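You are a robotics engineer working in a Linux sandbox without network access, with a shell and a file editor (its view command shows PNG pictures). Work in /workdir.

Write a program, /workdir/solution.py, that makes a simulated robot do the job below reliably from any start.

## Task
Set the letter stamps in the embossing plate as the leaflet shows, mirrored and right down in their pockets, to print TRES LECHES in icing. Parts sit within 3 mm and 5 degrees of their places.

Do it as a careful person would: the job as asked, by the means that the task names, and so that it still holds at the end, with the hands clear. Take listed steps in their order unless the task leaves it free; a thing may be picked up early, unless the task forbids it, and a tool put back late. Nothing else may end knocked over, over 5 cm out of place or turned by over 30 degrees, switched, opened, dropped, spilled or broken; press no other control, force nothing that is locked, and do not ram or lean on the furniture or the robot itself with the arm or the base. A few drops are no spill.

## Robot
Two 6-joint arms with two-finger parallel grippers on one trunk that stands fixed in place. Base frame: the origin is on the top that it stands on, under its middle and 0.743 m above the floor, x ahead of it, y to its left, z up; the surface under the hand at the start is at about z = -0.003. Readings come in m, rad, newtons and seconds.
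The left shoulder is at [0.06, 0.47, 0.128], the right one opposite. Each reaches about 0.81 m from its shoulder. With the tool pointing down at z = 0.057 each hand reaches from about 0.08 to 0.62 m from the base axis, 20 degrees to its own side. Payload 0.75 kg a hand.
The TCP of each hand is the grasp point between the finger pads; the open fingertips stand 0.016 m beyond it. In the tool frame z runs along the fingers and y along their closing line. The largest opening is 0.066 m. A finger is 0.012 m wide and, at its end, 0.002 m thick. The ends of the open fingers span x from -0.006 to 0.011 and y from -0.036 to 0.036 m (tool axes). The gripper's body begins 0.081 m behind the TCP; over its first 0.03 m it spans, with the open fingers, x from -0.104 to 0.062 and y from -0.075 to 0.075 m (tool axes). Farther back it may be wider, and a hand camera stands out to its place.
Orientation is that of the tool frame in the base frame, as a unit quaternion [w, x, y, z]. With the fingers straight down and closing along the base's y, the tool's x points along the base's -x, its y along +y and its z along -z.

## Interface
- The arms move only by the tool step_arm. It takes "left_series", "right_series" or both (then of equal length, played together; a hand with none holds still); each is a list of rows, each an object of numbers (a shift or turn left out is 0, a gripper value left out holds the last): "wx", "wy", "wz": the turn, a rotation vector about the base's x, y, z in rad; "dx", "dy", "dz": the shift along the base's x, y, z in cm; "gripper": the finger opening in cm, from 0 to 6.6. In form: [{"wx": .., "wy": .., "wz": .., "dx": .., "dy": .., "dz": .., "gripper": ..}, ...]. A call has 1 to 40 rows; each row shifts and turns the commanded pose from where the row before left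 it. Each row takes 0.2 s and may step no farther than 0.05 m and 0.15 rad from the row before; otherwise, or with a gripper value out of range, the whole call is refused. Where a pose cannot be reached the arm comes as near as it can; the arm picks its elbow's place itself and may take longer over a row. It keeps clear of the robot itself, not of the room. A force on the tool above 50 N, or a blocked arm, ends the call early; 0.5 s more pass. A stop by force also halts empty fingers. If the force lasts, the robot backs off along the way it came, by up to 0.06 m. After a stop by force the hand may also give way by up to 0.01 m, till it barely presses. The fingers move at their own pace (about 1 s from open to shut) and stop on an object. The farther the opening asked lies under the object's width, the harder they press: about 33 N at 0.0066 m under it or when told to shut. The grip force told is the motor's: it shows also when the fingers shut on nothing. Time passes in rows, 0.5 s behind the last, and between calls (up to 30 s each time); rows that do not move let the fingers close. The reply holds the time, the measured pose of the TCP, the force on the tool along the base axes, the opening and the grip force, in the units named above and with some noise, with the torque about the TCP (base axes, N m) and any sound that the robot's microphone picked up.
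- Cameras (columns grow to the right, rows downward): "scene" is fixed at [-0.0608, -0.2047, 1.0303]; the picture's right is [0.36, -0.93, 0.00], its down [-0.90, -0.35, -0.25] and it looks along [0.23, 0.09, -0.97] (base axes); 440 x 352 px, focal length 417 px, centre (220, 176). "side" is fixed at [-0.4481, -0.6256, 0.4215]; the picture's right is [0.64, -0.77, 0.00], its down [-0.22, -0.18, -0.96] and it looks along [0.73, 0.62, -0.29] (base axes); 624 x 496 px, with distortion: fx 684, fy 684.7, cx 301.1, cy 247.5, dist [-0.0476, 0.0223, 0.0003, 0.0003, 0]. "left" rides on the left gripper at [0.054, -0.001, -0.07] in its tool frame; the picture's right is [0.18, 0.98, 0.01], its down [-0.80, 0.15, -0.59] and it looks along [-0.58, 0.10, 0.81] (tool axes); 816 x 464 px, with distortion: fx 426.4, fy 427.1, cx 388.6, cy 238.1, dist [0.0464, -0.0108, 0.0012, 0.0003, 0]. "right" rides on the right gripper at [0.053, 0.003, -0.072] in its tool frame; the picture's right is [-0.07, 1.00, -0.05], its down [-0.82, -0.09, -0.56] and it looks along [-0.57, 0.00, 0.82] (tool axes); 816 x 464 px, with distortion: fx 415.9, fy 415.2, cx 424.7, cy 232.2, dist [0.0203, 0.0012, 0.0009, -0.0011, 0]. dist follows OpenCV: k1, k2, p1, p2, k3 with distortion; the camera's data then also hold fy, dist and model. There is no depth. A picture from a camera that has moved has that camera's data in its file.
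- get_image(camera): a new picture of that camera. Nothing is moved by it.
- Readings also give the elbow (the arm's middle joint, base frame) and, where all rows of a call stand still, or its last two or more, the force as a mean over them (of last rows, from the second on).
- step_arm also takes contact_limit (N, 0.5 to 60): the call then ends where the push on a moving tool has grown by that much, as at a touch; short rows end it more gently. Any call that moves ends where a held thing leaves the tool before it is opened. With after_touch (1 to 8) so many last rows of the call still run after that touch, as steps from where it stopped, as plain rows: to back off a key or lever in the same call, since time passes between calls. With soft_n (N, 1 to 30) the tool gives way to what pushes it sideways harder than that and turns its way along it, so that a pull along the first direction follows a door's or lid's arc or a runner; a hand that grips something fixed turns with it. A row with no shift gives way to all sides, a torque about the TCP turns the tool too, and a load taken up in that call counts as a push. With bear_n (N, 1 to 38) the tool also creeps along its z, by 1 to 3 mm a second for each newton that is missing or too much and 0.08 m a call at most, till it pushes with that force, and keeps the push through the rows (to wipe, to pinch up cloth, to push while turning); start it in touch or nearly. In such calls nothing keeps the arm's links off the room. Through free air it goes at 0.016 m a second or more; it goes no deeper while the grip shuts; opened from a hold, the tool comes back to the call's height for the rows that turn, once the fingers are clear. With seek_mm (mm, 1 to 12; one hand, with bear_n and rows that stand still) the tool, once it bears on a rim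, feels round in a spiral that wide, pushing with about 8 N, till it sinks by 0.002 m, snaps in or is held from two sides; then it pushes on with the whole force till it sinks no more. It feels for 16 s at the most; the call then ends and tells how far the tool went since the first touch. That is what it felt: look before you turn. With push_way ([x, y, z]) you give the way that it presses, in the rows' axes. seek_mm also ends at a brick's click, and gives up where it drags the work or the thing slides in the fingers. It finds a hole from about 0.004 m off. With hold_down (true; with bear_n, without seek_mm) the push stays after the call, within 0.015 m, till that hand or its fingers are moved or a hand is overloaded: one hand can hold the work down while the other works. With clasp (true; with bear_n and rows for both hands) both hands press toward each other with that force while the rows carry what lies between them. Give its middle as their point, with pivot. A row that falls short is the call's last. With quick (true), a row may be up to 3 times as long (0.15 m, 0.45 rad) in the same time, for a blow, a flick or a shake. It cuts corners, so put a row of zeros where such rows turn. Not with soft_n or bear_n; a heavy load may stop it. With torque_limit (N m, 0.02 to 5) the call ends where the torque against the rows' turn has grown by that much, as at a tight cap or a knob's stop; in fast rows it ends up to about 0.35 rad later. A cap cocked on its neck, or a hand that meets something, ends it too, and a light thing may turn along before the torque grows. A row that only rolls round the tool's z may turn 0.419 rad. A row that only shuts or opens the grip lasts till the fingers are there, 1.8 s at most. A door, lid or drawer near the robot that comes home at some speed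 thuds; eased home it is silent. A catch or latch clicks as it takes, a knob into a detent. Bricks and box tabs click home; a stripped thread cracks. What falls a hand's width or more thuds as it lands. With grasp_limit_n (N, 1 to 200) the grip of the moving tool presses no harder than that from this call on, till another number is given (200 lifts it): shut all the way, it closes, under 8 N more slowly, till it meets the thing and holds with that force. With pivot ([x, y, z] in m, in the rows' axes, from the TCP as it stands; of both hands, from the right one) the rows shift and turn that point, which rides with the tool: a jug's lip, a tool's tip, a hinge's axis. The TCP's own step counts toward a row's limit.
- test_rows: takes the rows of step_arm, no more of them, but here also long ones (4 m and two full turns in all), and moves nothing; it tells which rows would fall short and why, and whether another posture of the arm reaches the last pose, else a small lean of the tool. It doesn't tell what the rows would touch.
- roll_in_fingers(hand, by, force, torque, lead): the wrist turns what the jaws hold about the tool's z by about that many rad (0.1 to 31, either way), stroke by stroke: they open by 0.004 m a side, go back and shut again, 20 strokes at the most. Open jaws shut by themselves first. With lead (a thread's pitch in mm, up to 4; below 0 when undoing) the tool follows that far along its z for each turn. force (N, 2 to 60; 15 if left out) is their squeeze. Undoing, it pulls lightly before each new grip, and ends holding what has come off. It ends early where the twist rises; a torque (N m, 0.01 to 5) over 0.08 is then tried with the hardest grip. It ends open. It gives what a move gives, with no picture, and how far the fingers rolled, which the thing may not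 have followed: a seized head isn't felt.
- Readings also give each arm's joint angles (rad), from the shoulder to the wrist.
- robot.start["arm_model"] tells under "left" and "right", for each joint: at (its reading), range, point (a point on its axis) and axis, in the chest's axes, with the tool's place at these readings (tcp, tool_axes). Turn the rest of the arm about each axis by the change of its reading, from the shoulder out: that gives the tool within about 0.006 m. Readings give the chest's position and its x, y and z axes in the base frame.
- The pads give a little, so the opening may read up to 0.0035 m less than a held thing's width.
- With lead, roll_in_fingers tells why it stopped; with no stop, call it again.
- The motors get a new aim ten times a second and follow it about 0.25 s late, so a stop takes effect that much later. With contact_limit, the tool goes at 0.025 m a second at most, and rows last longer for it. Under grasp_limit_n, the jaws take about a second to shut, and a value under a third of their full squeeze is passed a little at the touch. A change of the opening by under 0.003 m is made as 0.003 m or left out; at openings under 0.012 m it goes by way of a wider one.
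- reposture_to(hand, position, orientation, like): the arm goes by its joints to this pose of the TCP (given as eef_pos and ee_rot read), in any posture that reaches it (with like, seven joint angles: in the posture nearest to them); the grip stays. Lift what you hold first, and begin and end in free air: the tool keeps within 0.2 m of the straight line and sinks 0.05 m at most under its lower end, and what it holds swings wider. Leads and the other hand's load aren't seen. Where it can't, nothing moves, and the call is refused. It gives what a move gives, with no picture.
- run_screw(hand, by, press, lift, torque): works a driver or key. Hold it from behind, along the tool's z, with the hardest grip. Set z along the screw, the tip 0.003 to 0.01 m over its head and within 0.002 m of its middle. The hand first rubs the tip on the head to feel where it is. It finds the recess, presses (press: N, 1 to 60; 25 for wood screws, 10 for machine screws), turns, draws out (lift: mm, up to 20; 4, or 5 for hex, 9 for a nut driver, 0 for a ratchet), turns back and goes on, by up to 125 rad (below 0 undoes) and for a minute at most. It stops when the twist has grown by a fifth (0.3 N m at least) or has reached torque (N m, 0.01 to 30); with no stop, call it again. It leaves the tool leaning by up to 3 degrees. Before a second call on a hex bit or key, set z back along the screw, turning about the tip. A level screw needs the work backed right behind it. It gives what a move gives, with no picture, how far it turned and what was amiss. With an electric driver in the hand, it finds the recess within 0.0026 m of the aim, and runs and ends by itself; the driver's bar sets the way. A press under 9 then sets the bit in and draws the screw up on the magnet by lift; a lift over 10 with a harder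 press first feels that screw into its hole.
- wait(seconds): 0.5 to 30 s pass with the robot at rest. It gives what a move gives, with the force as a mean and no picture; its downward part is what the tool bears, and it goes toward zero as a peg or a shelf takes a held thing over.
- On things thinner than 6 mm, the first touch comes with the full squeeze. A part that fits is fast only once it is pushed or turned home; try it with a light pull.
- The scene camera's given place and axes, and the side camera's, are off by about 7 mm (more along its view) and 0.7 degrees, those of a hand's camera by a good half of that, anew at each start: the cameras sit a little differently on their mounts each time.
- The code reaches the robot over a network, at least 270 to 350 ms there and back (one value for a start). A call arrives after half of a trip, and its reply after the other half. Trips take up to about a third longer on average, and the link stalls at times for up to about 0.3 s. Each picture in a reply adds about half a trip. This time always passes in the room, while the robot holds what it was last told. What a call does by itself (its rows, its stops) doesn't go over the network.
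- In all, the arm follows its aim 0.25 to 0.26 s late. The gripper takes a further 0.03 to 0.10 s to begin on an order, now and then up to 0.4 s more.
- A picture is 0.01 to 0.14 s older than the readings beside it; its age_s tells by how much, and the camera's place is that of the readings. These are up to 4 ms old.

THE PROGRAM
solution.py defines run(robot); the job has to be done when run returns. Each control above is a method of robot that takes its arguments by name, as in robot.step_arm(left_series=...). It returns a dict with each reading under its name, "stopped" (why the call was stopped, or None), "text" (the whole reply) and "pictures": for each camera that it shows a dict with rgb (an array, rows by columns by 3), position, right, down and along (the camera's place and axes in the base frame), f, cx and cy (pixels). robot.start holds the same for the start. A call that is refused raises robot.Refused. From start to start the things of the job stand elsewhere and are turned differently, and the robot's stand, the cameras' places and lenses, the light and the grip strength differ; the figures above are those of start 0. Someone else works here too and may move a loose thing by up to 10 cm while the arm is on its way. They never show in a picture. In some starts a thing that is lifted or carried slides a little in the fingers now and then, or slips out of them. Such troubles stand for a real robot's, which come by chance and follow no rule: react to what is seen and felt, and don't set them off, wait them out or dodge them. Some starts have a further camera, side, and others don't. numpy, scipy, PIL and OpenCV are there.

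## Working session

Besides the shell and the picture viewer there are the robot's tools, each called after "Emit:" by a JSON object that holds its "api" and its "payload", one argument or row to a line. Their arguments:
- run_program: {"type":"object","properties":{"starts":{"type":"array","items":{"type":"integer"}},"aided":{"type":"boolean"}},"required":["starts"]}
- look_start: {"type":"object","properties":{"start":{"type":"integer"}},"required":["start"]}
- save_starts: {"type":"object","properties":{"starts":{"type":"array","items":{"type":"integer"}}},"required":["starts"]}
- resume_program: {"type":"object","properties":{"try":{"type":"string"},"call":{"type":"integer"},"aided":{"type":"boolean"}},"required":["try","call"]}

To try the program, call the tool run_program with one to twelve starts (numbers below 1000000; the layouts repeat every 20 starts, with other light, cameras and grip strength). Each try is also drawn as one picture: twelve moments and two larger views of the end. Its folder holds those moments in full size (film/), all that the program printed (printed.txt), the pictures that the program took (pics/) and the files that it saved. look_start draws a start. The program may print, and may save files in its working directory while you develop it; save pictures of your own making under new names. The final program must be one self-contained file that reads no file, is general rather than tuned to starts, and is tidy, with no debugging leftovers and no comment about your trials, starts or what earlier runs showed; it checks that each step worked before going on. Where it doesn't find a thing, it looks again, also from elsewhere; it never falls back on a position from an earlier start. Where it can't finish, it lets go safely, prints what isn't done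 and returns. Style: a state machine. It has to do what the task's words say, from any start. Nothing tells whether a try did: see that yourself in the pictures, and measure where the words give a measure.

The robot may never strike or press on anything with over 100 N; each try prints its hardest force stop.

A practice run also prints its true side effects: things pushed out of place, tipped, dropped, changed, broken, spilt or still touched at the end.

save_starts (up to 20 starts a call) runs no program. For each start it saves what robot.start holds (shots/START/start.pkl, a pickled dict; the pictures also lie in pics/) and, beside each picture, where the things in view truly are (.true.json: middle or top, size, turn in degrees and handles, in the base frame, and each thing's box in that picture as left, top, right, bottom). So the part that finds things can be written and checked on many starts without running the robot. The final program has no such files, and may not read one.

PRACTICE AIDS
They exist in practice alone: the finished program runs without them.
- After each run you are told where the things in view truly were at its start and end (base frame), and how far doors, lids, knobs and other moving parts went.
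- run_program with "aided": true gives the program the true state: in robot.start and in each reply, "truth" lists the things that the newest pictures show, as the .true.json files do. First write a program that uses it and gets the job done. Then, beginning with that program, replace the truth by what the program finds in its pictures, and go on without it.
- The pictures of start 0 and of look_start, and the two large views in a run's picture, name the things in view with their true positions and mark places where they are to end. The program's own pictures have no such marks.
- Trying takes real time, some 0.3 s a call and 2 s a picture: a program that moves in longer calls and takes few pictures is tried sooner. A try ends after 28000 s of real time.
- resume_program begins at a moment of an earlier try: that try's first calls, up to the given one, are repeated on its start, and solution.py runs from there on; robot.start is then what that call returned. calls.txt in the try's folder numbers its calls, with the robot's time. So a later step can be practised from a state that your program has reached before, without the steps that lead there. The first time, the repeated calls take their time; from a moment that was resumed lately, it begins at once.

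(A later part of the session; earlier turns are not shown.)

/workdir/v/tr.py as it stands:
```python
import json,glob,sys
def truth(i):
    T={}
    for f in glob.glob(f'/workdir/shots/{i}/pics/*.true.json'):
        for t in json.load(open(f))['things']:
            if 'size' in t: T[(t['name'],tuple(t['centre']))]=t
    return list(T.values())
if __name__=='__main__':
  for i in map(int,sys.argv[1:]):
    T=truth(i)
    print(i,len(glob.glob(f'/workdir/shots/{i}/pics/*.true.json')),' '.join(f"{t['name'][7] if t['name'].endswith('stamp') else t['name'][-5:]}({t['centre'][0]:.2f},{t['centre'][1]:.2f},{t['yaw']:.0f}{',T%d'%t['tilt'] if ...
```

```bash
cd /workdir && cat src/50_arm.py src/55_planning.py
```

```text
# ----------------------------------------------------------------- the arms

ROW_SHIFT, ROW_TURN, ROWS_PER_CALL = 40 * MM, 0.14, 40
FAILURE_COST = 4
MAX_LEAD = np.array([0.08, 0.08, 0.08, 0.2, 0.1, 0.2])

Shot = namedtuple("Shot", "picture joints opening")


class Setback(Exception):
    """A step did not work out."""


def steps_along(poses):
    return np.array([step_between(start, end) for start, end in zip(poses, poses[1:])])


def as_rows(steps):
    return [dict(zip(("wx", "wy", "wz", "dx", "dy", "dz"), step.tolist())) for step in steps * [1, 1, 1, 100, 100, 100]]


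def falls_short(reply):
    return "short by" in reply["text"]


class Arm:
    """One arm with its gripper and camera. The poses that it takes and gives are true ones."""

    def __init__(self, robot, name):
        self.robot, self.name, self.readings = robot, name, robot.start
        self.side = 1 if name == "left" else -1
        self.kinematics = Kinematics(robot.start["arm_model"][name], np.array(robot.start["chest position"]))
        self.rest_pose = make_pose(pointing_down(0), (0.28, 0.42 * self.side, 0.3))
        self.command = self.joints
        self.lead = np.zeros(6)  # how far the command has to run ahead of the soft joints
        self.told_mount = inverse(self.read_pose) @ camera_pose(self.picture())
        self.calibration = Calibration(self.kinematics, self.told_mount)
        self.white = None
        self.shunned = []  # poses at which something went wrong, each with a cost

    def reading(self, key):
        return self.readings[f"{self.name}_{key}"]

    @property
    def read_pose(self):
        return make_pose(Rotation.from_quat(np.roll(self.reading("ee_rot"), -1)).as_matrix(), self.reading("eef_pos"))

    @property
    def joints(self):
        return self.kinematics.joints(self.read_pose)

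    @property
    def pose(self):
        return self.calibration.true(self.read_pose)

    @property
    def opening(self):
        return self.reading("width")

    def outward(self, point):
        return (point - self.kinematics.shoulder) * [1, 1, 0]

    def within(self, pose, radius):
        """The pose, drawn in toward the shoulder if it lies farther out than the radius."""
        outward = self.outward(pose[:3, 3])
        return shifted(pose, -unit(outward) * max(length(outward) - radius, 0))

    def shun(self, pose, cost=np.inf):
        self.shunned.append((pose, cost))

    def reluctance(self, pose):
        return sum(cost for other, cost in self.shunned if close(pose, other, 25 * MM, 15 * DEG))

    def reaches(self, pose, slack=1.0):
        return self.kinematics.reaches(pose, slack) and self.reluctance(pose) < np.inf

    def picture(self):
        return self.robot.get_image(camera=self.name)["pictures"][self.name]

    def shot(self):
        picture = self.picture()
        return Shot(picture, self.kinematics.joints(camera_pose(picture) @ inverse(self.told_mount)), self.opening)

    def view(self, shot):
        tool = self.kinematics.forward(shot.joints + self.calibration.offsets)
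        view = View(shot.picture, tool @ self.calibration.mount)
        view.free = view.without(carry(tool, body) for body in finger_bodies(shot.opening))
        return view

    def look(self):
        return self.view(self.shot())

    def find_mount(self, shots):
        found = [locate_camera(shot.picture, self.told_mount, shot.opening) for shot in shots]
        enough = min(0.75, np.median([share for _, share in found]))
        steps = [step_between(self.told_mount, mount) for mount, share in found if share >= enough]
        self.calibration.mount = stepped(self.told_mount, np.median(steps, 0))

    def legs(self, poses):
        """The commanded joint angles at both ends of each leg of a way through the poses."""
        stops = [self.command] + [self.kinematics.joints(pose) - self.calibration.offsets + self.lead for pose in poses]
        return list(zip(stops, stops[1:]))

    def can_follow(self, poses):
        """Asks the robot, which gives its own body a wide berth."""
        steps = np.vstack([steps_along(self.kinematics.path(*leg, np.linspace(0, 1, 11))) for leg in self.legs(poses)])
        return not falls_short(self.robot.test_rows(**{f"{self.name}_series": as_rows(steps)}))

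    def paced(self, leg, pace):
        """The steps of a leg, slowing down at its end."""
        for count in count_from(1):
            steps = steps_along(self.kinematics.path(*leg, np.r_[:count, count - 0.45, count - 0.15, count] / count))
            if length(steps[:, :3]).max() <= ROW_TURN and length(steps[:, 3:]).max() <= pace:
                return steps

    def play(self, rows):
        for first in range(0, len(rows), ROWS_PER_CALL):
            self.readings = self.robot.step_arm(**{f"{self.name}_series": rows[first:first + ROWS_PER_CALL]})
            if self.readings["stopped"] or falls_short(self.readings):
                self.command = self.joints + (0 if self.readings["stopped"] else self.lead)
                self.shun(self.pose, FAILURE_COST)
                raise Setback(self.readings["stopped"] or f"the {self.name} arm fell short")

    def move(self, poses, pace=ROW_SHIFT):
        legs = self.legs(poses)
        self.command = legs[-1][1]
        self.play(as_rows(np.vstack([self.paced(leg, pace) for leg in legs])) + [{}])

    def ease(self, pose, way, distances):
        """Goes in stages to these distances from a pose; each stage shows how far the joints trail."""
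        for distance in distances:
            stage = shifted(pose, distance * way)
            self.move([stage], max(length(stage[:3, 3] - self.pose[:3, 3]) / 3, 3 * MM))
            self.lead = np.clip(self.command - self.joints, -MAX_LEAD, MAX_LEAD)

    def grip(self, opening):
        self.play([{"gripper": round(100 * opening, 2)}, {}])


# ----------------------------------------------------------------- planning

TRAVEL_HEIGHT = 70 * MM  # of the fingertips over the table
HOVER = 35 * MM
BOARD_THICKNESS = 8 * MM
GRIP_RISE = 1 * MM  # of the fingertips over a stamp's middle, so that they stay above the plate
PITCHES = np.arange(-40, 41, 10) * DEG
PLAYS = ((14 * MM, 0), (10 * MM, 0.7), (7 * MM, 2))  # the opening beyond a stamp's width, and its cost
DETOURS = ((0, 0), (0, 0.04), (0.06, 0.02), (0.04, 0.1), (0.12, 0.04), (0.2, 0.06), (0.2, 0.16))  # inward, upward
REGRASP_COST = 6
DEAD_END_COST = 25

Block = namedtuple("Block", "pose half rounding", defaults=(0,))
Grasp = namedtuple("Grasp", "cost arm hold opening")  # hold is the stamp's pose in the tool's frame
Plan = namedtuple("Plan", "cost grasp target final")  # target is where the stamp goes next
NO_PLAN = Plan(np.inf, None, None, False)


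def post(centre, radius, height):
    return Block(make_pose(position=centre * [1, 1, 0]), height * Z, radius)


def box_points(low, high):
    axes = [np.linspace(a, b, int(np.ceil((b - a) / 19)) + 1) for a, b in zip(low, high)]
    return np.array(list(product(*axes))) * MM


HAND_POINTS = np.vstack([box_points((-35, -76, -100), (38, 76, -81)), box_points((-112, -28, -145), (-36, 28, -92)),
                         box_points((35, -15, -81), (68, 15, -62)), box_points((-30, -38, -225), (27, 38, -206))])


def finger_points(opening):
    return np.vstack([on_finger([(x, y, 16 - up) for up in (0, 6, 12, 20, 32, 46, 60)
                                 for x in (-1.4 - 0.165 * up, 4, 9.3 + 0.217 * up)
                                 for y in (0, max(2 + 0.3 * up, 1.1 * up - 22))], side, opening)
                      for side in (1, -1)])


class Obstacles:
    """The blocks that the hands keep clear of, and the table under them."""

    def __init__(self, blocks, table):
        self.poses, self.halves, self.roundings = map(np.array, zip(*blocks))
        self.table = table

    def gaps(self, points):
        outside = np.abs((points - self.poses[:, None, :3, 3]) @ self.poses[:, :3, :3]) - self.halves[:, None]
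        beside = length(np.maximum(outside[..., :2], 0)) + np.minimum(outside[..., :2].max(-1), 0)
        return np.maximum(beside - self.roundings[:, None], outside[..., 2]).min(0)

    def hand_gap(self, tool):
        points = carry(tool, HAND_POINTS)
        return min(self.gaps(points).min(), points[:, 2].min() - self.table - BOARD_THICKNESS)

    def finger_gap(self, tool, opening, floor=-1.0):
        points = carry(tool, finger_points(opening))
        return min(self.gaps(points).min(), points[:, 2].min() - floor)

    def gap(self, tool, opening):
        return min(self.hand_gap(tool), self.finger_gap(tool, opening))

    def raised(self, tool):
        return shifted(tool, max(self.table + TRAVEL_HEIGHT - carry(tool, FINGERTIPS)[2], 0) * Z)


def routes(arm, goal, obstacles):
    """Ways to the goal, as lists of stops: direct, higher up or nearer to the shoulder; the tight ones come last."""
    kinematics, ends, tight = arm.kinematics, (arm.pose, goal), []
    wanted = min(25 * MM, *(obstacles.gap(pose, arm.opening) - 2 * MM for pose in ends))
    for pull, lift in DETOURS:
        detour = [shifted(arm.within(pose, max(length(arm.outward(pose[:3, 3])) - pull, 0.26)), lift * Z)
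                  for pose in ends if lift]
        if not all(kinematics.reaches(pose, 0.3) for pose in detour):
            continue
        joints = [kinematics.joints(pose) for pose in (arm.pose, *detour, goal)]
        gap = min(obstacles.gap(pose, arm.opening) for start, end in zip(joints, joints[1:])
                  for pose in kinematics.path(start, end, np.linspace(0, 1, 25)))
        if gap > wanted:
            yield detour + [goal]
        elif gap > min(wanted - 5 * MM, 3 * MM):
            tight.append((gap, detour + [goal]))
    yield from (stops for _, stops in sorted(tight, key=lambda entry: -entry[0]))


def shortfall(value, wanted, scale):
    return max((wanted - value) / scale, 0) ** 2


def posture_cost(arm, tool, obstacles):
    """How awkward it is for an arm to work at a pose; infinite if it can't."""
    kinematics = arm.kinematics
    if length(kinematics.wrist(tool)) > kinematics.upper + kinematics.fore or not arm.reaches(tool):
        return np.inf
    approach = obstacles.raised(shifted(tool, -HOVER * tool[:3, 2]))
    if not (arm.reaches(approach, 0.4) and arm.reaches(obstacles.raised(tool), 0.4)):
        return np.inf
    gap = min(obstacles.hand_gap(tool), obstacles.hand_gap(approach))
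    if gap < 6 * MM:
        return np.inf
    return ((angle_between(tool[:3, 2], -Z) / (25 * DEG)) ** 2 + shortfall(gap, 22 * MM, 6 * MM)
            + shortfall(0.53, length(kinematics.wrist(tool)), 0.03) + arm.reluctance(tool))


def finger_cost(tool, opening, stamp, obstacles):
    gap = obstacles.finger_gap(tool, opening, carry(stamp, STAMP_CORNERS)[:, 2].min())
    return shortfall(gap, 4 * MM, 1.2 * MM) if gap > -7 * MM else np.inf


def gripped_width(hold):
    return 2 * np.abs(hold[1, :3]) @ STAMP_HALF


def holds(stamp):
    """The ways to hold a stamp from above by two opposite plain sides."""
    up = upmost(stamp)
    for closing, sign, pitch in product(stamp[:3, :2].T, (1, -1), PITCHES):
        if abs(closing @ up) < 0.5:
            along = turn(pitch * closing) @ -up
            rotation = np.array([np.cross(sign * closing, along), sign * closing, along]).T
            yield inverse(make_pose(rotation, stamp[:3, 3] + GRIP_RISE * up - rotation @ FINGERTIPS)) @ stamp


def grasp_of(arm, stamp, hold, obstacles):
    tool, width = stamp @ inverse(hold), gripped_width(hold)
    posture = posture_cost(arm, tool, obstacles)
    if posture == np.inf:
        return Grasp(posture, arm, hold, width)
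    fingers, play = min((cost + finger_cost(tool, width + play, stamp, obstacles), play) for play, cost in PLAYS)
    return Grasp(posture + fingers, arm, hold, width + play)


def finishes(arms, seats, obstacles):
    """The ways to hold a stamp in its seat, by its head and foot so that no finger comes between two stamps."""
    options = [Plan(1.5 * posture_cost(arm, seat @ inverse(hold), obstacles), Grasp(0, arm, hold, 0), seat, True)
               for arm, seat in product(arms, seats) for hold in holds(seat) if abs(hold[1, 1]) > 0.5]
    return sorted((plan for plan in options if plan.cost < np.inf), key=lambda plan: plan.cost)


def direct_plan(stamp, endings, obstacles, limit):
    """The best way, cheaper than the limit, to take a stamp that lies letter up straight to its seat."""
    best = NO_PLAN
    for ending in endings:
        if ending.cost >= min(limit, best.cost):
            break
        grasp = grasp_of(ending.grasp.arm, stamp, ending.grasp.hold, obstacles)
        if ending.cost + grasp.cost < min(limit, best.cost):
            best = ending._replace(cost=ending.cost + grasp.cost, grasp=grasp)
    return best


def landings(hold):
    """How a held stamp can be put down, letter up or else a quarter turn nearer to that.

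    Each is a cost, the stamp's pose at rest over the origin, and its pose as it is let
    go: where the hand can't lean far enough, the stamp tips the last bit by itself.
    """
    ups = [Z] if hold[2, 2] < -0.45 else [X, -X, Y, -Y]
    up = min(ups, key=lambda axis: (hold[:3, :3] @ axis)[2])
    rest = shifted(levelled(np.eye(4), up), np.abs(up) @ STAMP_HALF * Z)
    along = (rest @ inverse(hold))[:3, 2]
    for tip in np.array([0, 10, 20, 28]) * DEG:
        if tip == 0 or tip < angle_between(along, -Z) - 15 * DEG:
            tipped = make_pose(turn(tip * unit(np.cross(along, -Z))) @ rest[:3, :3])
            yield (tip / (18 * DEG)) ** 2, rest, shifted(tipped, -carry(tipped, STAMP_CORNERS)[:, 2].min() * Z)


def put_down_plan(grasps, origin, spots, endings, obstacles, limit):
    """The best way, cheaper than the limit, to put a stamp down so that it can be taken anew."""
    options = sorted(((REGRASP_COST + grasp.cost + cost, grasp, rest, release) for grasp in grasps
                      for cost, rest, release in landings(grasp.hold)), key=lambda option: option[0])
    seat, least = (endings[0].target[:3, 3], endings[0].cost) if endings else (origin, 0)
    best = NO_PLAN._replace(cost=limit)
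    for spot, yaw in product(spots, np.arange(0, 360, 30) * DEG):
        place, way = make_pose(turn(yaw * Z), spot), 4 * (apart(spot, origin) + apart(spot, seat))
        onward = None
        for cost, grasp, rest, release in options:
            if cost + way + least > best.cost - 0.3:
                break
            cost += way + grasp_of(grasp.arm, place @ release, grasp.hold, obstacles).cost
            if cost + least >= best.cost:
                continue
            if rest[2, 2] > 0.9 and onward is None:
                onward = direct_plan(place @ rest, endings, obstacles, best.cost - options[0][0] - way).cost
            cost += min(onward if rest[2, 2] > 0.9 else np.inf, DEAD_END_COST + least)
            if cost < best.cost:
                best = Plan(cost, grasp, place @ release, False)
    return best if best.grasp else NO_PLAN


def plan_move(arms, stamp, spots, endings, obstacles):
    """The next move of a stamp: to its seat, or to a spot where it gets a better side up, grip or hand."""
    letter_up = upmost(stamp) @ stamp[:3, 2]
    direct = direct_plan(stamp, endings, obstacles, np.inf) if letter_up > 0.5 else NO_PLAN
    grasps = [grasp_of(arm, stamp, hold, obstacles) for arm in arms for hold in holds(stamp)
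              if hold[2, 2] < (0.8 if letter_up < -0.5 else -0.45)]
    usable = [grasp for grasp in grasps if grasp.cost < np.inf]
    indirect = put_down_plan(usable, stamp[:3, 3], spots, endings, obstacles, direct.cost)
    return min(direct, indirect, key=lambda plan: plan.cost)
```

```bash
cd /workdir && cat src/10_geometry.py src/60_bench.py
```

```text
"""Sets the letter stamps of TRES LECHES into the embossing plate.

The hand cameras do all the measuring: models of the plate, the stamps and the
fingers are fitted to the edges in their pictures. A state machine takes the
letters in the leaflet's order and checks each step before it goes on.
"""
from collections import Counter, namedtuple
from copy import copy
from dataclasses import dataclass
from itertools import count as count_from, product

import cv2
import numpy as np
from scipy.optimize import least_squares
from scipy.spatial.transform import Rotation

MM = 0.001
DEG = np.pi / 180
X, Y, Z = np.eye(3)


# ---------------------------------------------------------------- geometry

def turn(vector):
    return Rotation.from_rotvec(vector).as_matrix()


def turn_vector(rotation):
    return Rotation.from_matrix(rotation[:3, :3]).as_rotvec()


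def make_pose(rotation=np.eye(3), position=(0, 0, 0)):
    pose = np.eye(4)
    pose[:3, :3], pose[:3, 3] = rotation, position
    return pose


def inverse(pose):
    return make_pose(pose[:3, :3].T, -pose[:3, :3].T @ pose[:3, 3])


def carry(pose, points):
    return np.asarray(points) @ pose[:3, :3].T + pose[:3, 3]


def shifted(pose, shift):
    return make_pose(pose[:3, :3], pose[:3, 3] + shift)


def stepped(pose, step):
    """The pose turned about its origin by step[:3] and shifted by step[3:]."""
    return make_pose(turn(step[:3]) @ pose[:3, :3], pose[:3, 3] + step[3:])


def step_between(start, end):
    return np.r_[turn_vector(end[:3, :3] @ start[:3, :3].T), end[:3, 3] - start[:3, 3]]


def length(vectors):
    return np.linalg.norm(vectors, axis=-1)


def unit(vectors):
    return vectors / np.maximum(length(vectors), 1e-12)[..., None]


def close(pose, other, distance, angle):
    return length(pose[:3, 3] - other[:3, 3]) < distance and length(step_between(pose, other)[:3]) < angle


def angle_between(a, b):
    return np.arccos(np.clip(unit(a) @ unit(b), -1, 1))


def heading(vector):
    return np.arctan2(vector[1], vector[0])


def apart(a, b):
    """The distance between two points as seen from above."""
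    return length((a - b)[..., :2])


def upmost(pose):
    """Of a pose's axes and their opposites, the one that points most nearly up."""
    return max(np.vstack([pose[:3, :3].T, -pose[:3, :3].T]), key=lambda direction: direction[2])


def levelled(pose, axis):
    """The pose turned about its origin so that this axis points straight up."""
    return stepped(pose, np.r_[unit(np.cross(axis, Z)) * angle_between(axis, Z), 0, 0, 0])


def pointing_down(yaw):
    """The tool's orientation with the fingers down and its camera facing along yaw."""
    return turn(yaw * Z) @ turn(np.pi * Y)


# -------------------------------------------------------------- kinematics

class Kinematics:
    """A six-joint arm with a spherical wrist, sized from the robot's arm model."""

    def __init__(self, model, chest):
        points = np.array(model["point"])
        upper_arm = points[3] - points[1]
        self.shoulder = points[1] + chest
        self.upper = length(upper_arm)
        self.fore = length(points[5] - points[3])
        self.hand = length(model["tcp"] - points[5])
        outward = np.cross(model["axis"][1], Z)
        self.crank = np.arctan2(upper_arm @ outward, upper_arm[2]) - model["at"][1]
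        self.limits = np.delete(np.array(model["range"]), 2, axis=0)

    def forward(self, joints):
        waist = turn(joints[0] * Z)
        upper = waist @ turn((joints[1] + self.crank) * Y)
        fore = waist @ turn((joints[1] + joints[2]) * Y)
        tool = fore @ Rotation.from_euler("ZYZ", joints[3:]).as_matrix()
        reach = upper[:, 2] * self.upper + fore[:, 2] * self.fore + tool[:, 2] * self.hand
        return make_pose(tool, self.shoulder + reach)

    def wrist(self, pose):
        return pose[:3, 3] - pose[:3, 2] * self.hand - self.shoulder

    def joints(self, pose):
        wrist = self.wrist(pose)
        span = min(length(wrist), self.upper + self.fore - 1e-6)
        lean = angle_between(wrist, Z)
        excess = self.upper ** 2 - self.fore ** 2
        upper = lean - np.arccos((span ** 2 + excess) / (2 * span * self.upper))
        fore = lean + np.arccos((span ** 2 - excess) / (2 * span * self.fore))
        hand = (turn(heading(wrist) * Z) @ turn(fore * Y)).T @ pose[:3, :3]
        return np.array([heading(wrist), upper - self.crank, fore - upper + self.crank,
                         np.arctan2(hand[1, 2], hand[0, 2]), np.arccos(np.clip(hand[2, 2], -1, 1)),
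                         np.arctan2(hand[2, 1], -hand[2, 0])])

    def swung(self, pose, shift):
        """The pose shifted sideways by a turn of the wrist alone."""
        rotation = turn(np.cross(pose[:3, 2], shift) / self.hand) @ pose[:3, :3]
        return make_pose(rotation, self.shoulder + self.wrist(pose) + rotation[:, 2] * self.hand)

    def path(self, start, end, shares):
        """Poses on the way from one set of joint angles to another, at an evenly changing height."""
        poses = np.array([self.forward(start + share * (end - start)) for share in shares])
        poses[:, 2, 3] = np.interp(shares, (0, 1), (self.forward(start)[2, 3], self.forward(end)[2, 3]))
        return poses

    def reaches(self, pose, slack=1.0):
        """Whether the pose is in reach with room left for corrections."""
        joints = self.joints(pose)
        margin = slack * np.array([0.1, 0.05, 0.1, 0.1, 0.05, 0.15])
        return bool(length(self.wrist(pose)) < self.upper + self.fore - slack * 0.025
                    and np.all(joints > self.limits[:, 0] + margin)
                    and np.all(joints < self.limits[:, 1] - margin)
                    and joints[4] > 0.25 * slack and abs(joints[3]) < 1.9)


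# ------------------------------------------------ what is known of the bench

SURE = 3  # votes for a letter


@dataclass(eq=False)
class Stamp:
    """A loose stamp: the votes for its letter, its pose, and whether more than its place is known."""
    votes: Counter
    pose: np.ndarray
    fitted: bool = False
    read: bool = False

    @property
    def centre(self):
        return self.pose[:3, 3]

    def promise(self, letter):
        doubtful = 0 if self.read else sum(self.votes[other] for other in look_alikes(letter))
        return self.votes[letter] + 0.1 * doubtful


class Bench:
    """The plate, the stamps and the leaflet as last seen."""

    def __init__(self, arms):
        self.table = 0.0
        self.plate = self.leaflet = None
        self.stamps, self.spots, self.filled = [], np.zeros((0, 3)), set()
        self.robot_blocks = [post(np.zeros(3), 55 * MM, 65 * MM), post(np.zeros(3), 33 * MM, 0.12),
                             post(-15 * MM * X, 30 * MM, 0.6)]
        for arm in arms:
            shoulder = arm.kinematics.shoulder
            foot = make_pose(position=shoulder * [1, 1, 0] - 50 * MM * X)
            self.robot_blocks += [Block(foot, np.array([152, 102, 8]) * MM), post(shoulder, 0.1, 20 * MM),
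                                  post(shoulder, 62 * MM, 75 * MM), post(shoulder, 40 * MM, 0.22)]

    def seat(self, pocket):
        return self.plate @ make_pose(position=POCKETS[pocket] + (STAMP_HALF[2] - POCKET_DEPTH) * Z)

    def seats(self, pocket):
        """The poses in which a stamp sits right in this pocket."""
        return [self.seat(pocket) @ make_pose(spin) for spin in symmetries(LETTERS[pocket])]

    def set_bodies(self):
        return [carry(self.seat(pocket), STAMP_HULL) for pocket in self.filled]

    def over_plate(self, point):
        return bool(np.all(np.abs(carry(inverse(self.plate), point)[:2]) < PLATE_HALF))

    def expect(self, letter, pose):
        """Notes that a stamp of this letter should lie there."""
        self.stamps.append(Stamp(Counter({letter: SURE}), pose))
        return self.stamps[-1]

    def others(self, stamp):
        return [other for other in self.stamps if stamp is None or apart(other.centre, stamp.centre) > 14 * MM]

    def obstacles(self, but=None):
        blocks = self.robot_blocks + [Block(self.seat(pocket), STAMP_HALF + 2 * MM * Z) for pocket in self.filled]
        blocks += [Block(stamp.pose, STAMP_HALF + MM * Z) if stamp.fitted
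                   else post(stamp.centre, 13 * MM, self.table + 28 * MM)
                   for stamp in self.others(but) if sum(stamp.votes.values()) > 0.5]
        if self.plate is not None:
            blocks.append(Block(shifted(self.plate, -PLATE_HEIGHT * Z), np.r_[PLATE_HALF, PLATE_HEIGHT]))
        if self.leaflet is not None:
            half = np.array([self.leaflet.half_width + 5 * MM, LEAFLET_SHEET / 2, 0.09])
            blocks.append(Block(self.leaflet.face @ make_pose(position=half * [0, 1, -1]), half))
        return Obstacles(blocks, self.table)

    def free_spots(self, origin, but=None):
        """Spots on which a stamp can be put down, well spread, the nearest first."""
        roomy = self.spots[self.obstacles(but).gaps(self.spots + 5 * MM * Z) > 27 * MM]
        chosen = np.zeros((0, 3))
        for spot in roomy[np.argsort(np.abs(roomy[:, 1]))]:
            if np.all(apart(chosen, spot) > 18 * MM + 0.15 * abs(spot[1])):
                chosen = np.vstack([chosen, spot])
        return chosen[np.argsort(apart(chosen, origin) + apart(chosen, self.plate[:3, 3]))]

    def place_leaflet(self, scene, views):
        """Finds the leaflet behind the plate: from the fixed camera, lined up by the plate, or else from the hands."""
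        errors = [guess[:3, 3] - self.plate[:3, 3] for guess in plate_guesses(scene, self.plate[2, 3], scene.free)]
        error = next((error for error in errors if length(error) < 60 * MM), np.zeros(3))
        for group in ([scene.relative_to(make_pose(position=error))], views):
            found = list(filter(None, (find_leaflet(view, self.table, self.plate[0, 3] + 0.09) for view in group)))
            if found:
                self.leaflet = max(found, key=lambda leaflet: leaflet.half_width)
                return

    def track_plate(self, view, hidden_by=(), doubt=1.0):
        """Measures the plate anew; tells whether the picture shows it."""
        fit = find_plate(view, self.plate[2, 3], self.plate, self.set_bodies() + list(hidden_by), doubt)
        if fit is not None:
            self.plate = fit.pose
        return fit is not None

    def is_seated(self, view, pocket):
        """Whether the picture shows the pocket's letter, the right way round and right down in it."""
        spread = np.array([2 * DEG, 2 * DEG, 3 * DEG, 0.3 * MM, 0.3 * MM, 3 * MM])
        fit = fit_stamp(view, stamp_outline(LETTERS[pocket], True), self.seat(pocket), spread)
        return shows_letter(fit) and close(fit.pose, self.seat(pocket), 2 * MM, 4 * DEG)

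    def patches(self, view, white):
        hidden = self.set_bodies() + (leaflet_body(self.leaflet, view) if self.leaflet else [])
        found = colour_patches(view, white, self.table + 15 * MM, view.without(hidden))
        robot = Obstacles(self.robot_blocks, self.table)
        return [patch for patch in found if robot.gaps(patch.centre[None] * [1, 1, 0])[0] > 0]

    def take_stock(self, views):
        """Lists the loose stamps and the bare spots anew, from views given with their cameras' white."""
        patches = [patch for view, white in views for patch in self.patches(view, white)]
        self.stamps = []
        while patches:
            group = max(([other for other in patches if apart(other.centre, patch.centre) < 20 * MM
                          and other.letter in look_alikes(patch.letter)] for patch in patches),
                        key=lambda near: sum(other.merit for other in near))
            votes = sum((Counter({patch.letter: patch.merit}) for patch in group), Counter())
            self.stamps.append(Stamp(votes, make_pose(position=np.median([patch.centre for patch in group], 0))))
            patches = [patch for patch in patches if not any(patch is other for other in group)]
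        grid = ground_grid((0.02, -0.45), (0.5, 0.45), 2.5 * MM, self.table)
        self.spots = roomy_spots(sum(bareness(view, white, grid, view.free) for view, white in views) > 0, grid)

    def study(self, view, white, point):
        """Renews the stamps round a point from a close view, and gives those that it could fit."""
        def in_sight(centre):
            return apart(centre, point) < 75 * MM and view.sees(centre + 0.6 * STAMP_CORNERS).all()

        self.stamps = [stamp for stamp in self.stamps if not in_sight(stamp.centre)]
        found = []
        for patch in self.patches(view, white):
            stamp = self.identify(view, patch) if in_sight(patch.centre) else None
            if stamp and all(apart(stamp.centre, other.centre) > 14 * MM for other in found):
                found.append(stamp)
            elif patch.merit > 0.45 and all(apart(patch.centre, other.centre) > 25 * MM
                                            for other in self.stamps + found):
                self.stamps.append(Stamp(Counter({patch.letter: patch.merit}), make_pose(position=patch.centre)))
        self.stamps = found + [stamp for stamp in self.stamps
                               if all(apart(stamp.centre, other.centre) > 14 * MM for other in found)]
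        return found

    def identify(self, view, patch):
        on_plate = view.at_height(view.project(patch.centre), self.plate[2, 3] + 8 * MM)
        sunk = self.over_plate(on_plate)
        result = find_stamp(view, look_alikes(patch.letter), on_plate if sunk else patch.centre, sunk)
        if result is None:
            return None
        letter, fit = result
        if shows_letter(fit):
            return Stamp(Counter({letter: SURE}), fit.pose, True, True)
        return Stamp(Counter({patch.letter: SURE}), fit.pose, True) if patch.merit > 0.4 else None
```

```bash
cd /workdir && cat src/40_stamps.py; cat exp/dev.py; cat v/lib.py
```

```text
# --------------------------------------------------------------- the stamps
# A stamp's frame: the origin amid its body, the mirrored letter on +z with its head toward +y.

STAMP_HALF = np.array([10, 12, 9]) * MM
STAMP_CORNERS = np.array(list(product((-1, 1), repeat=3))) * STAMP_HALF
STAMP_HULL = np.vstack([STAMP_CORNERS, STAMP_CORNERS[1::2] * [0.7, 0.8, 1.22]])
ROUNDING = 1.3 * MM
STROKE_RADIUS = 1.22 * MM
STROKE_HEIGHT = 9.8 * MM
DARK_LETTERS = "E"
SYMMETRIC_LETTERS = "SH"


def arc(x, y, rx, ry, start, end):
    return [(x + rx * np.cos(a), y + ry * np.sin(a)) for a in np.linspace(start, end, 16) * DEG]


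STROKES = {
    "T": [[(-6.5, 8.25), (6.5, 8.25)], [(0, 8.25), (0, -8.25)]],
    "R": [[(5.7, 8.25), (5.7, -8.25)], [(5.7, 8.25)] + arc(0, 4.12, 5.65, 4.12, 90, 270) + [(5.7, 0)],
          [(0, 0), (-5.75, -8.25)]],
    "E": [[(5.7, 8.25), (5.7, -8.25)], [(5.7, 8.2), (-5.7, 8.2)], [(5.7, 0), (-3.4, 0)], [(5.7, -8.2), (-5.7, -8.2)]],
    "S": [arc(0, 4.1, 5.6, 4.1, 155, -55) + arc(0, -4.1, 5.6, 4.1, 125, 335)],
    "L": [[(5, 8.25), (5, -8.25)], [(5, -8.25), (-5.7, -8.25)]],
    "C": [arc(-0.4, 0, 6.35, 8.2, 135, -135)],
    "H": [[(5.7, 8.25), (5.7, -8.25)], [(-5.7, 8.25), (-5.7, -8.25)], [(5.7, 0), (-5.7, 0)]],
    "A": [[(0, 8.25), (6.3, -8.25)], [(0, 8.25), (-6.3, -8.25)], [(4.2, -2.8), (-4.2, -2.8)]],
    "P": [[(5.7, 8.25), (5.7, -8.25)], [(5.7, 8.25)] + arc(0, 3.7, 5.7, 4.55, 90, 270) + [(5.7, -0.85)]],
}


def stroke_edges(letter):
    """Both sides of a letter's round strokes, as points on their axes."""
    lines = []
    for stroke in STROKES[letter]:
        corners = np.c_[np.array(stroke) * MM, np.full(len(stroke), STROKE_HEIGHT)]
        run = np.r_[0, np.cumsum(length(np.diff(corners, axis=0)))]
        fine = np.linspace(0, run[-1], int(run[-1] / (0.25 * MM)))
        lines.append(np.stack([np.interp(fine, run, column) for column in corners.T], 1))
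    everywhere, parts = np.vstack(lines), []
    for line, side in product(lines, (1, -1)):
        points, along = line[4:-3:7], unit(np.gradient(line, axis=0))[4:-3:7]
        across, ones = side * np.cross(along, Z), np.ones(len(points))
        bare = length((points + 1.9 * MM * across)[:, None] - everywhere).min(1) > 1.75 * MM
        parts.append(select(Edges(points, along, across, ones if letter in DARK_LETTERS else -ones, 0.6 * ones), bare))
    return join(parts)


def body_edges():
    """The body's twelve rounded edges, as points on their axes; 'across' is the sum of their faces' normals."""
    core = STAMP_HALF - ROUNDING
    outs = [np.array(out, float) for out in product((-1, 0, 1), repeat=3) if out.count(0) == 1]
    return join([edge((out - (out == 0)) * core, (out + (out == 0)) * core, 11, out, inset=0.02) for out in outs])


LETTER_EDGES = {letter: stroke_edges(letter) for letter in STROKES}
BODY_EDGES = body_edges()


def limb(edges, eye):
    """From the axis of a round edge toward where it is seen in profile."""
    sideways = unit(np.cross(edges.along, eye - edges.points))
    return sideways * np.sign((sideways * edges.across).sum(1))[:, None]


def stamp_outline(letter, sunk):
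    """The outline of a stamp; of one that may be sunk in a pocket, only that of its upper half."""
    def outline(eye):
        faces = (BODY_EDGES.across * eye > STAMP_HALF).sum(1)
        inner = (faces == 2)[:, None]
        out = np.where(inner, unit(BODY_EDGES.across), limb(BODY_EDGES, eye))
        body = select(BODY_EDGES._replace(points=BODY_EDGES.points + ROUNDING * out, across=out,
                                          weight=np.where(faces == 2, 0.15, 1.0)),
                      (faces > 0) & ~(sunk & (BODY_EDGES.points[:, 2] < 0)))
        if unit(eye - STAMP_HALF * Z)[2] < 0.3:
            return body
        strokes = LETTER_EDGES[letter]
        out = limb(strokes, eye)
        return join([body, strokes._replace(points=strokes.points + STROKE_RADIUS * out, across=out)])
    return outline


def spun(tilts, step):
    """Each of the tilted orientations at every heading."""
    return [turn(yaw * Z) @ tilt for tilt in tilts for yaw in np.arange(0, 360, step) * DEG]


LOOSELY = np.r_[[8 * DEG] * 3, [5 * MM] * 3]
QUARTER_TURNS = Rotation.create_group("O").as_matrix()
UPRIGHT = spun([np.eye(3)], 6)
TUMBLED = spun([turn(tilt * np.array([np.cos(way), np.sin(way), 0]))
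                for tilt in np.arange(15, 181, 15) * DEG
                for way in np.linspace(0, 2 * np.pi, max(4 * round(6 * np.sin(tilt)), 1), endpoint=False)], 12)


def likely_stamp_poses(view, outline, centre, rotations, radius, count):
    """The poses near a point at which the stamp's edges best match the directions of the picture's edges."""
    scale, directions = view.scale_at(centre), 12
    half = int((radius + 22 * MM) * scale)
    corner = np.round(view.project(centre)) - half
    window = np.stack(np.meshgrid(*[np.arange(2 * half + 1)] * 2), -1) + corner
    free = sample(view.free, window)
    spread = np.ones((2 * max(int(0.7 * MM * scale), 1) + 1,) * 2)
    maps = np.zeros((3 * directions,) + free.shape, np.float32)
    stroke_polarity = outline(Z).polarity[-1]
    for index in range(len(maps)):
        angle = index * np.pi / directions
        contrast = view.contrast(window, np.array([np.cos(angle), np.sin(angle)], np.float32),
                                 stroke_polarity * (index < 2 * directions))
        clarity = cv2.dilate(np.clip((contrast - 1.5) / 5, 0, 1), spread)
        maps[index] = (cv2.GaussianBlur(clarity, (0, 0), 0.5 * MM * scale) - 0.4) * free
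    steps = np.round(np.arange(-radius, radius + MM / 2, MM) * scale).astype(int)
    shifts = np.array(list(product(steps, steps)))
    found = []
    for rotation in rotations:
        pose = make_pose(rotation, centre)
        edges = select(outline(carry(inverse(pose), view.eye)), slice(None, None, 2))
        _, pixels, normals = view.trace(pose, edges)
        way = np.round(np.arctan2(normals[:, 1], normals[:, 0]) * directions / np.pi).astype(int)
        layer = np.where(edges.polarity == 0, 2 * directions + way % directions, way % (2 * directions))
        flat = layer * free.size + np.round(pixels - corner).astype(int) @ [1, len(free)]
        merit = edges.weight @ maps.take(flat[:, None] + shifts @ [1, len(free)], mode="clip")
        found.append((merit.max(), rotation, shifts[merit.argmax()]))
    found.sort(key=lambda entry: -entry[0])
    distance = length(centre - view.eye)
    return [make_pose(rotation, view.eye + distance * view.ray(view.project(centre) + shift))
            for _, rotation, shift in found[:count]]


def shows_letter(fit):
    strokes = fit.edges.polarity != 0
    return (fit.seen & strokes).sum() >= max(12, 0.5 * strokes.sum()) and share_found(fit, strokes) > 0.65


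def convincing(fit):
    profile = fit.edges.weight == 1
    return (fit.seen & profile).sum() >= 20 and share_found(fit, profile) > 0.55 and share_found(fit) > 0.68


def fit_stamp(view, outline, guess, spread):
    spans = np.maximum(np.array([2.2, 1.6, 1.1, 0.75]) * MM * view.scale_at(guess[:3, 3]), 2)
    return fit_edges(view, guess, outline, spans, spread)


def best_stamp_fit(view, outline, centre, rotations, count):
    guesses = likely_stamp_poses(view, outline, centre, rotations, 9 * MM, count)
    return max((fit_stamp(view, outline, guess, LOOSELY) for guess in guesses), key=evidence)


def find_stamp(view, letters, centre, sunk=False):
    """The letter and the fit of the stamp that lies near a point, whichever way up, or None."""
    fits = [(letter, best_stamp_fit(view, stamp_outline(letter, sunk), centre, UPRIGHT, 6)) for letter in letters]
    letter, fit = max(fits, key=lambda entry: evidence(entry[1]))
    if not (shows_letter(fit) and share_found(fit) > 0.85):
        fits += [(letter, best_stamp_fit(view, stamp_outline(letter, False), centre, TUMBLED, 40))
                 for letter in letters]
        letter, fit = max(fits, key=lambda entry: evidence(entry[1]) + 5 * shows_letter(entry[1]))
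    if angle_between(upmost(fit.pose), Z) < 12 * DEG:
        fit = fit_stamp(view, stamp_outline(letter, sunk and fit.pose[2, 2] > 0.9),
                        levelled(fit.pose, upmost(fit.pose)), LOOSELY * [0.08, 0.08, 1, 1, 1, 1])
    return (letter, fit) if convincing(fit) else None


def nearest_alike(pose, other, rotations):
    """The pose with its axes renamed by one of the rotations, so that they lie nearest to the other's."""
    return max((pose @ make_pose(rotation) for rotation in rotations),
               key=lambda renamed: np.trace(renamed[:3, :3].T @ other[:3, :3]))


def symmetries(letter):
    return [np.eye(3), turn(np.pi * Z)] if letter in SYMMETRIC_LETTERS else [np.eye(3)]


def letter_down(pose):
    """The pose with its axes renamed so that the letter faces down."""
    return min((pose @ make_pose(rotation) for rotation in QUARTER_TURNS),
               key=lambda renamed: renamed[2, 2] - 0.1 * abs(renamed[:3, 1] @ pose[:3, 1]))


def find_held_stamp(view, letter, hold):
    """The pose of a stamp that may have slid or swung between the pads, or None; all in the tool's frame."""
    def merit(fit):
        slip = step_between(hold, fit.pose)
        return evidence(fit) - length(slip[:3]) / (1.5 * DEG) - length(slip[3:]) / (2 * MM)

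    outline = stamp_outline(letter, False)
    firmly = np.array([0.5 * DEG, 0.4 * DEG, 0.5 * DEG, MM, 0.4 * MM, MM])
    rotations = [turn(swing * Y) @ hold[:3, :3] for swing in np.arange(-32, 33, 4) * DEG]
    fits = [fit_stamp(view, outline, guess, firmly * [1, 5, 1, 2, 2, 2])
            for guess in likely_stamp_poses(view, outline, hold[:3, 3], rotations, 9 * MM, 9)]
    fit = max([fit_stamp(view, outline, hold, firmly)] + fits, key=merit)
    return fit.pose if convincing(fit) else None


import traceback
OUT=[]
def say(*a): OUT.append(' '.join(str(x) for x in a))
def mm(x): return '('+' '.join(f'{v/MM:.1f}' for v in np.ravel(x))+')'
def dg(x): return '('+' '.join(f'{v/DEG:.1f}' for v in np.ravel(x))+')'
def sp(s): return dg(s[:3])+mm(s[3:])
def desc(p): return f'{mm(p[:3,3])} yaw {heading(p[:3,0])/DEG:.0f} tilt {angle_between(p[:3,2],Z)/DEG:.0f}'
def _wrap(name):
    f=getattr(Job,name)
    def g(self):
        t0=time.process_time();i0=len(LOG);ex=''
        try: nxt=f(self)
        except Setback as e: say(f'[{i0}-{len(LOG)-1}]',name,'SETBACK',e);raise
        try:
            if name in('calibrate','survey'): ex=desc(self.bench.plate)+' '+' '.join(''.join(f'{k}{v:.1f}' for k,v in s.votes.items())+mm(s.centre[:2]) for s in self.bench.stamps)+f' spots {len(self.bench.spots)}'
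            if name=='prepare': ex=desc(self.bench.leaflet.face)+mm(self.bench.leaflet.half_width)
            if name=='locate' and self.stamp: ex=f'{self.letter} {desc(self.stamp.pose)} read {self.stamp.read}'
            if name=='decide': p=self.plan;ex=f'{p.grasp.arm.name} cost {p.cost:.1f}/{p.grasp.cost:.1f} final {p.final} w {gripped_width(p.grasp.hold)/MM:.0f} open {p.grasp.opening/MM:.0f} pitch {angle_between(p.grasp.hold[:3,2],-Z)/DEG:.0f} to {desc(p.target)}'
            if name in('grasp','aim'): ex='hold '+sp(step_between(self.plan.grasp.hold,self.hold))+f' w {self.arm.opening}'
            if name=='insert': ex=str(len(TR))+' '+dg(step_between(self.plan.target,self.arm.pose@self.hold)[:3])+' '+' '.join(TR)
            if name=='aim': ex+=' miss '+sp(step_between(self.plan.target,self.arm.pose@self.hold))
            if name=='release': ex='plate '+desc(self.bench.plate)
        except Exception as e: ex='?'
        if name not in('choose','carry_over'): say(f'[{i0}-{len(LOG)-1}]',name,ex,f'cpu {time.process_time()-t0:.0f}','->',nxt and nxt.__name__)
        del TR[:]
        return nxt
    g.__name__=name;setattr(Job,name,g)
for _n in 'prepare calibrate survey choose locate decide grasp carry_over put_down aim insert try_again release proofread recover finish give_up'.split(): _wrap(_n)
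TR=[];JOB=[]
_mv=Arm.move
def _move(self,poses,pace=ROW_SHIFT):
    _mv(self,poses,pace);j=JOB[0]
    tag(goal=poses[-1],pose=self.pose,lead=self.command-self.joints)
    if 'short' in self.readings['text']: say('   SHORT',[l for l in self.readings['text'].split('\n') if 'short' in l])
    if j.hold is not None and j.plan.final: TR.append(mm(j.miss(j.plan.target)))
Arm.move=_move
_pl=Arm.play
def _play(self,rows):
    try: _pl(self,rows)
    finally:
        x=[l for l in self.readings['text'].split('\n') if not l.startswith(('left','right','chest','time'))]
        if x: say('   TEXT',len(LOG)-1,x)
Arm.play=_play
_vw=Arm.view
def _view(self,shot):
    v=_vw(self,shot);j=JOB[0]
    if LOG[-1][0]=='get_image' and self.white is not None and 'cam' not in LOG[-1][1] and np.allclose(LOG[-1][2]['pictures'].get(self.name,{}).get('position',0),shot.picture['position']):
        tag(cam=v.pose,tool=v.pose@inverse(self.calibration.mount),opening=self.opening,white=self.white,bench=pickle.dumps({k:x for k,x in j.bench.__dict__.items() if k in('plate','table','filled')}),hold=j.hold,pocket=j.pocket,at=j.stamp and j.stamp.pose,armpose=self.pose)
    return v
Arm.view=_view
_cf=Arm.can_follow
def _can(self,poses):
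    ok=_cf(self,poses)
    if not ok: say('   TEST',len(LOG)-1,LOG[-1][2]['text'][:200])
    return ok
Arm.can_follow=_can
_is=Bench.is_seated
def _seated(self,view,pocket):
    global fit_stamp
    keep=fit_stamp;got=[]
    fit_stamp=lambda *a:(got.append(keep(*a)),got[-1])[1]
    try: ok=_is(self,view,pocket)
    finally: fit_stamp=keep
    f=got[-1];say('   seat',len(LOG)-1,pocket,LETTERS[pocket],ok,sp(step_between(self.seat(pocket),f.pose)),f'{share_found(f):.2f} {share_found(f,f.edges.polarity!=0):.2f}');return ok
Bench.is_seated=_seated
def run(robot):
    r=Rec(robot)
    try: JOB.append(Job(r));JOB[0].run()
    except Exception: say(traceback.format_exc());raise
    finally: r.save();open('trace.txt','w').write('\n'.join(OUT)+'\n')
import sys,glob;sys.path.insert(0,'/workdir/v')
from mont import *
import time
for _f in sorted(glob.glob('/workdir/src/*.py')): exec(compile(open(_f).read(),_f,'exec'))
np.set_printoptions(linewidth=200,suppress=True)
def campose(p): return make_pose(Rotation.from_matrix(np.array([p['right'],p['down'],p['along']]).T).as_matrix(),p['position'])
def toolpose(r,h):
    q=r[h+'_ee_rot'];return make_pose(Rotation.from_quat([*q[1:],q[0]]).as_matrix(),r[h+'_eef_pos'])
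def shots(run):
    L=load(run);last=L[0][2]
    for i,l in enumerate(L):
        if 'left_eef_pos' in l[2]: last=l[2]
        if l[0]=='get_image' and l[1]['camera'] in('left','right'): yield i,l[1]['camera'],l[1].get('tag'),pic(l),last,l[2].get('truth')
def draw(view,fit,zoom=1,box=None):
    im=cv2.resize(np.clip(view.image,0,255).astype(np.uint8)[:,:,::-1],None,fx=zoom,fy=zoom,interpolation=cv2.INTER_CUBIC)
    if fit is None: return im
    for u,s,k in zip(view.project(carry(fit.pose,fit.edges.points)),fit.support,fit.seen):
        if k: cv2.circle(im,tuple(np.round((u+.5)*zoom-.5).astype(int)),1,(0,255,0) if s>.5 else (255,0,255),-1)
    if box: im=cv2.getRectSubPix(im,(box,box),tuple(np.round(view.project(fit.pose[:3,3])*zoom)))
    return im
STARTS5=[0,1,4,6,7,8,13,14,16,17]
_s0=pickle.load(open('/workdir/shots/0/start.pkl','rb'))
KIN={h:Kinematics(_s0['arm_model'][h],np.array([0,0,.128])) for h in('left','right')}
def cviews(st,want):
    V=pickle.load(open('/workdir/v/views.pkl','rb'))
    for i,h,t,p,r,tr in shots(f'5_{st}'):
        if (t if isinstance(t,str) else t[0]) not in want: continue
        off,M,N,P=V[st,h];T=KIN[h].forward(KIN[h].joints(campose(p)@inverse(N))+off)
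        v=View(p,T@M);v.free=v.without([carry(T,b) for b in finger_bodies(r[h+'_width'])]);v.tag=t;v.plate=P;v.truth=tr;v.i=i;v.h=h;v.rgb=p['rgb']
        yield v
def logview(L,i):
    k=L[i][1];v=View(pic(L[i]),k['cam']);v.free=v.without([carry(k['tool'],b) for b in finger_bodies(k['opening'])]);v.k=k;v.b=pickle.loads(k['bench']);return v
def logbench(v):
    b=Bench([]);b.__dict__.update(v.b);return b
from tr import truth
class Fake:
    def __init__(s,L): s.L=L;s.start=L[0][2];s.i=0
    def get_image(s,camera):
        s.i+=1;return {'pictures':{camera:pic(s.L[s.i])}}
def replay_survey(run):
    import os,re
    c=f'/workdir/v/cache_{run}.pkl';L=load(run);f=Fake(L);j=Job(f)
    a,_,b=run.partition('_');end=int(re.search(r'-(\d+)\] calibrate',open(f'/workdir/runs/{int(a):03d}_start{b}/trace.txt').read())[1])
    S=[];sights=[]
    for arm in j.arms:
        sh=[]
        for i in range(3,end+1):
            if L[i][0]=='get_image' and L[i][1]['camera']==arm.name: f.i=i-1;sh.append(arm.shot())
        S.append(sh)
    if os.path.exists(c):
        plate,cs=pickle.load(open(c,'rb'))
        for arm,(o,m) in zip(j.arms,cs): arm.calibration.offsets,arm.calibration.mount=o,m
    else:
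        for arm,sh in zip(j.arms,S):
            j.arm=arm;arm.find_mount(sh[:7]);sights+=[x for s in sh[6:2:-1]+sh[7:] for x in j.sight_plate(s)]
        plate=calibrate([a.calibration for a in j.arms],sights,j.bench.plate)
        pickle.dump((plate,[(a.calibration.offsets,a.calibration.mount) for a in j.arms]),open(c,'wb'))
    j.bench.plate,j.bench.table=plate,plate[2,3]-PLATE_HEIGHT
    sc=[pic(l) for l in L[:12] if l[0]=='get_image' and l[1]['camera']=='scene'][0];j.scene=View(sc,camera_pose(sc))
    return j,[[arm.view(s) for s in sh[:7]] for arm,sh in zip(j.arms,S)]
```

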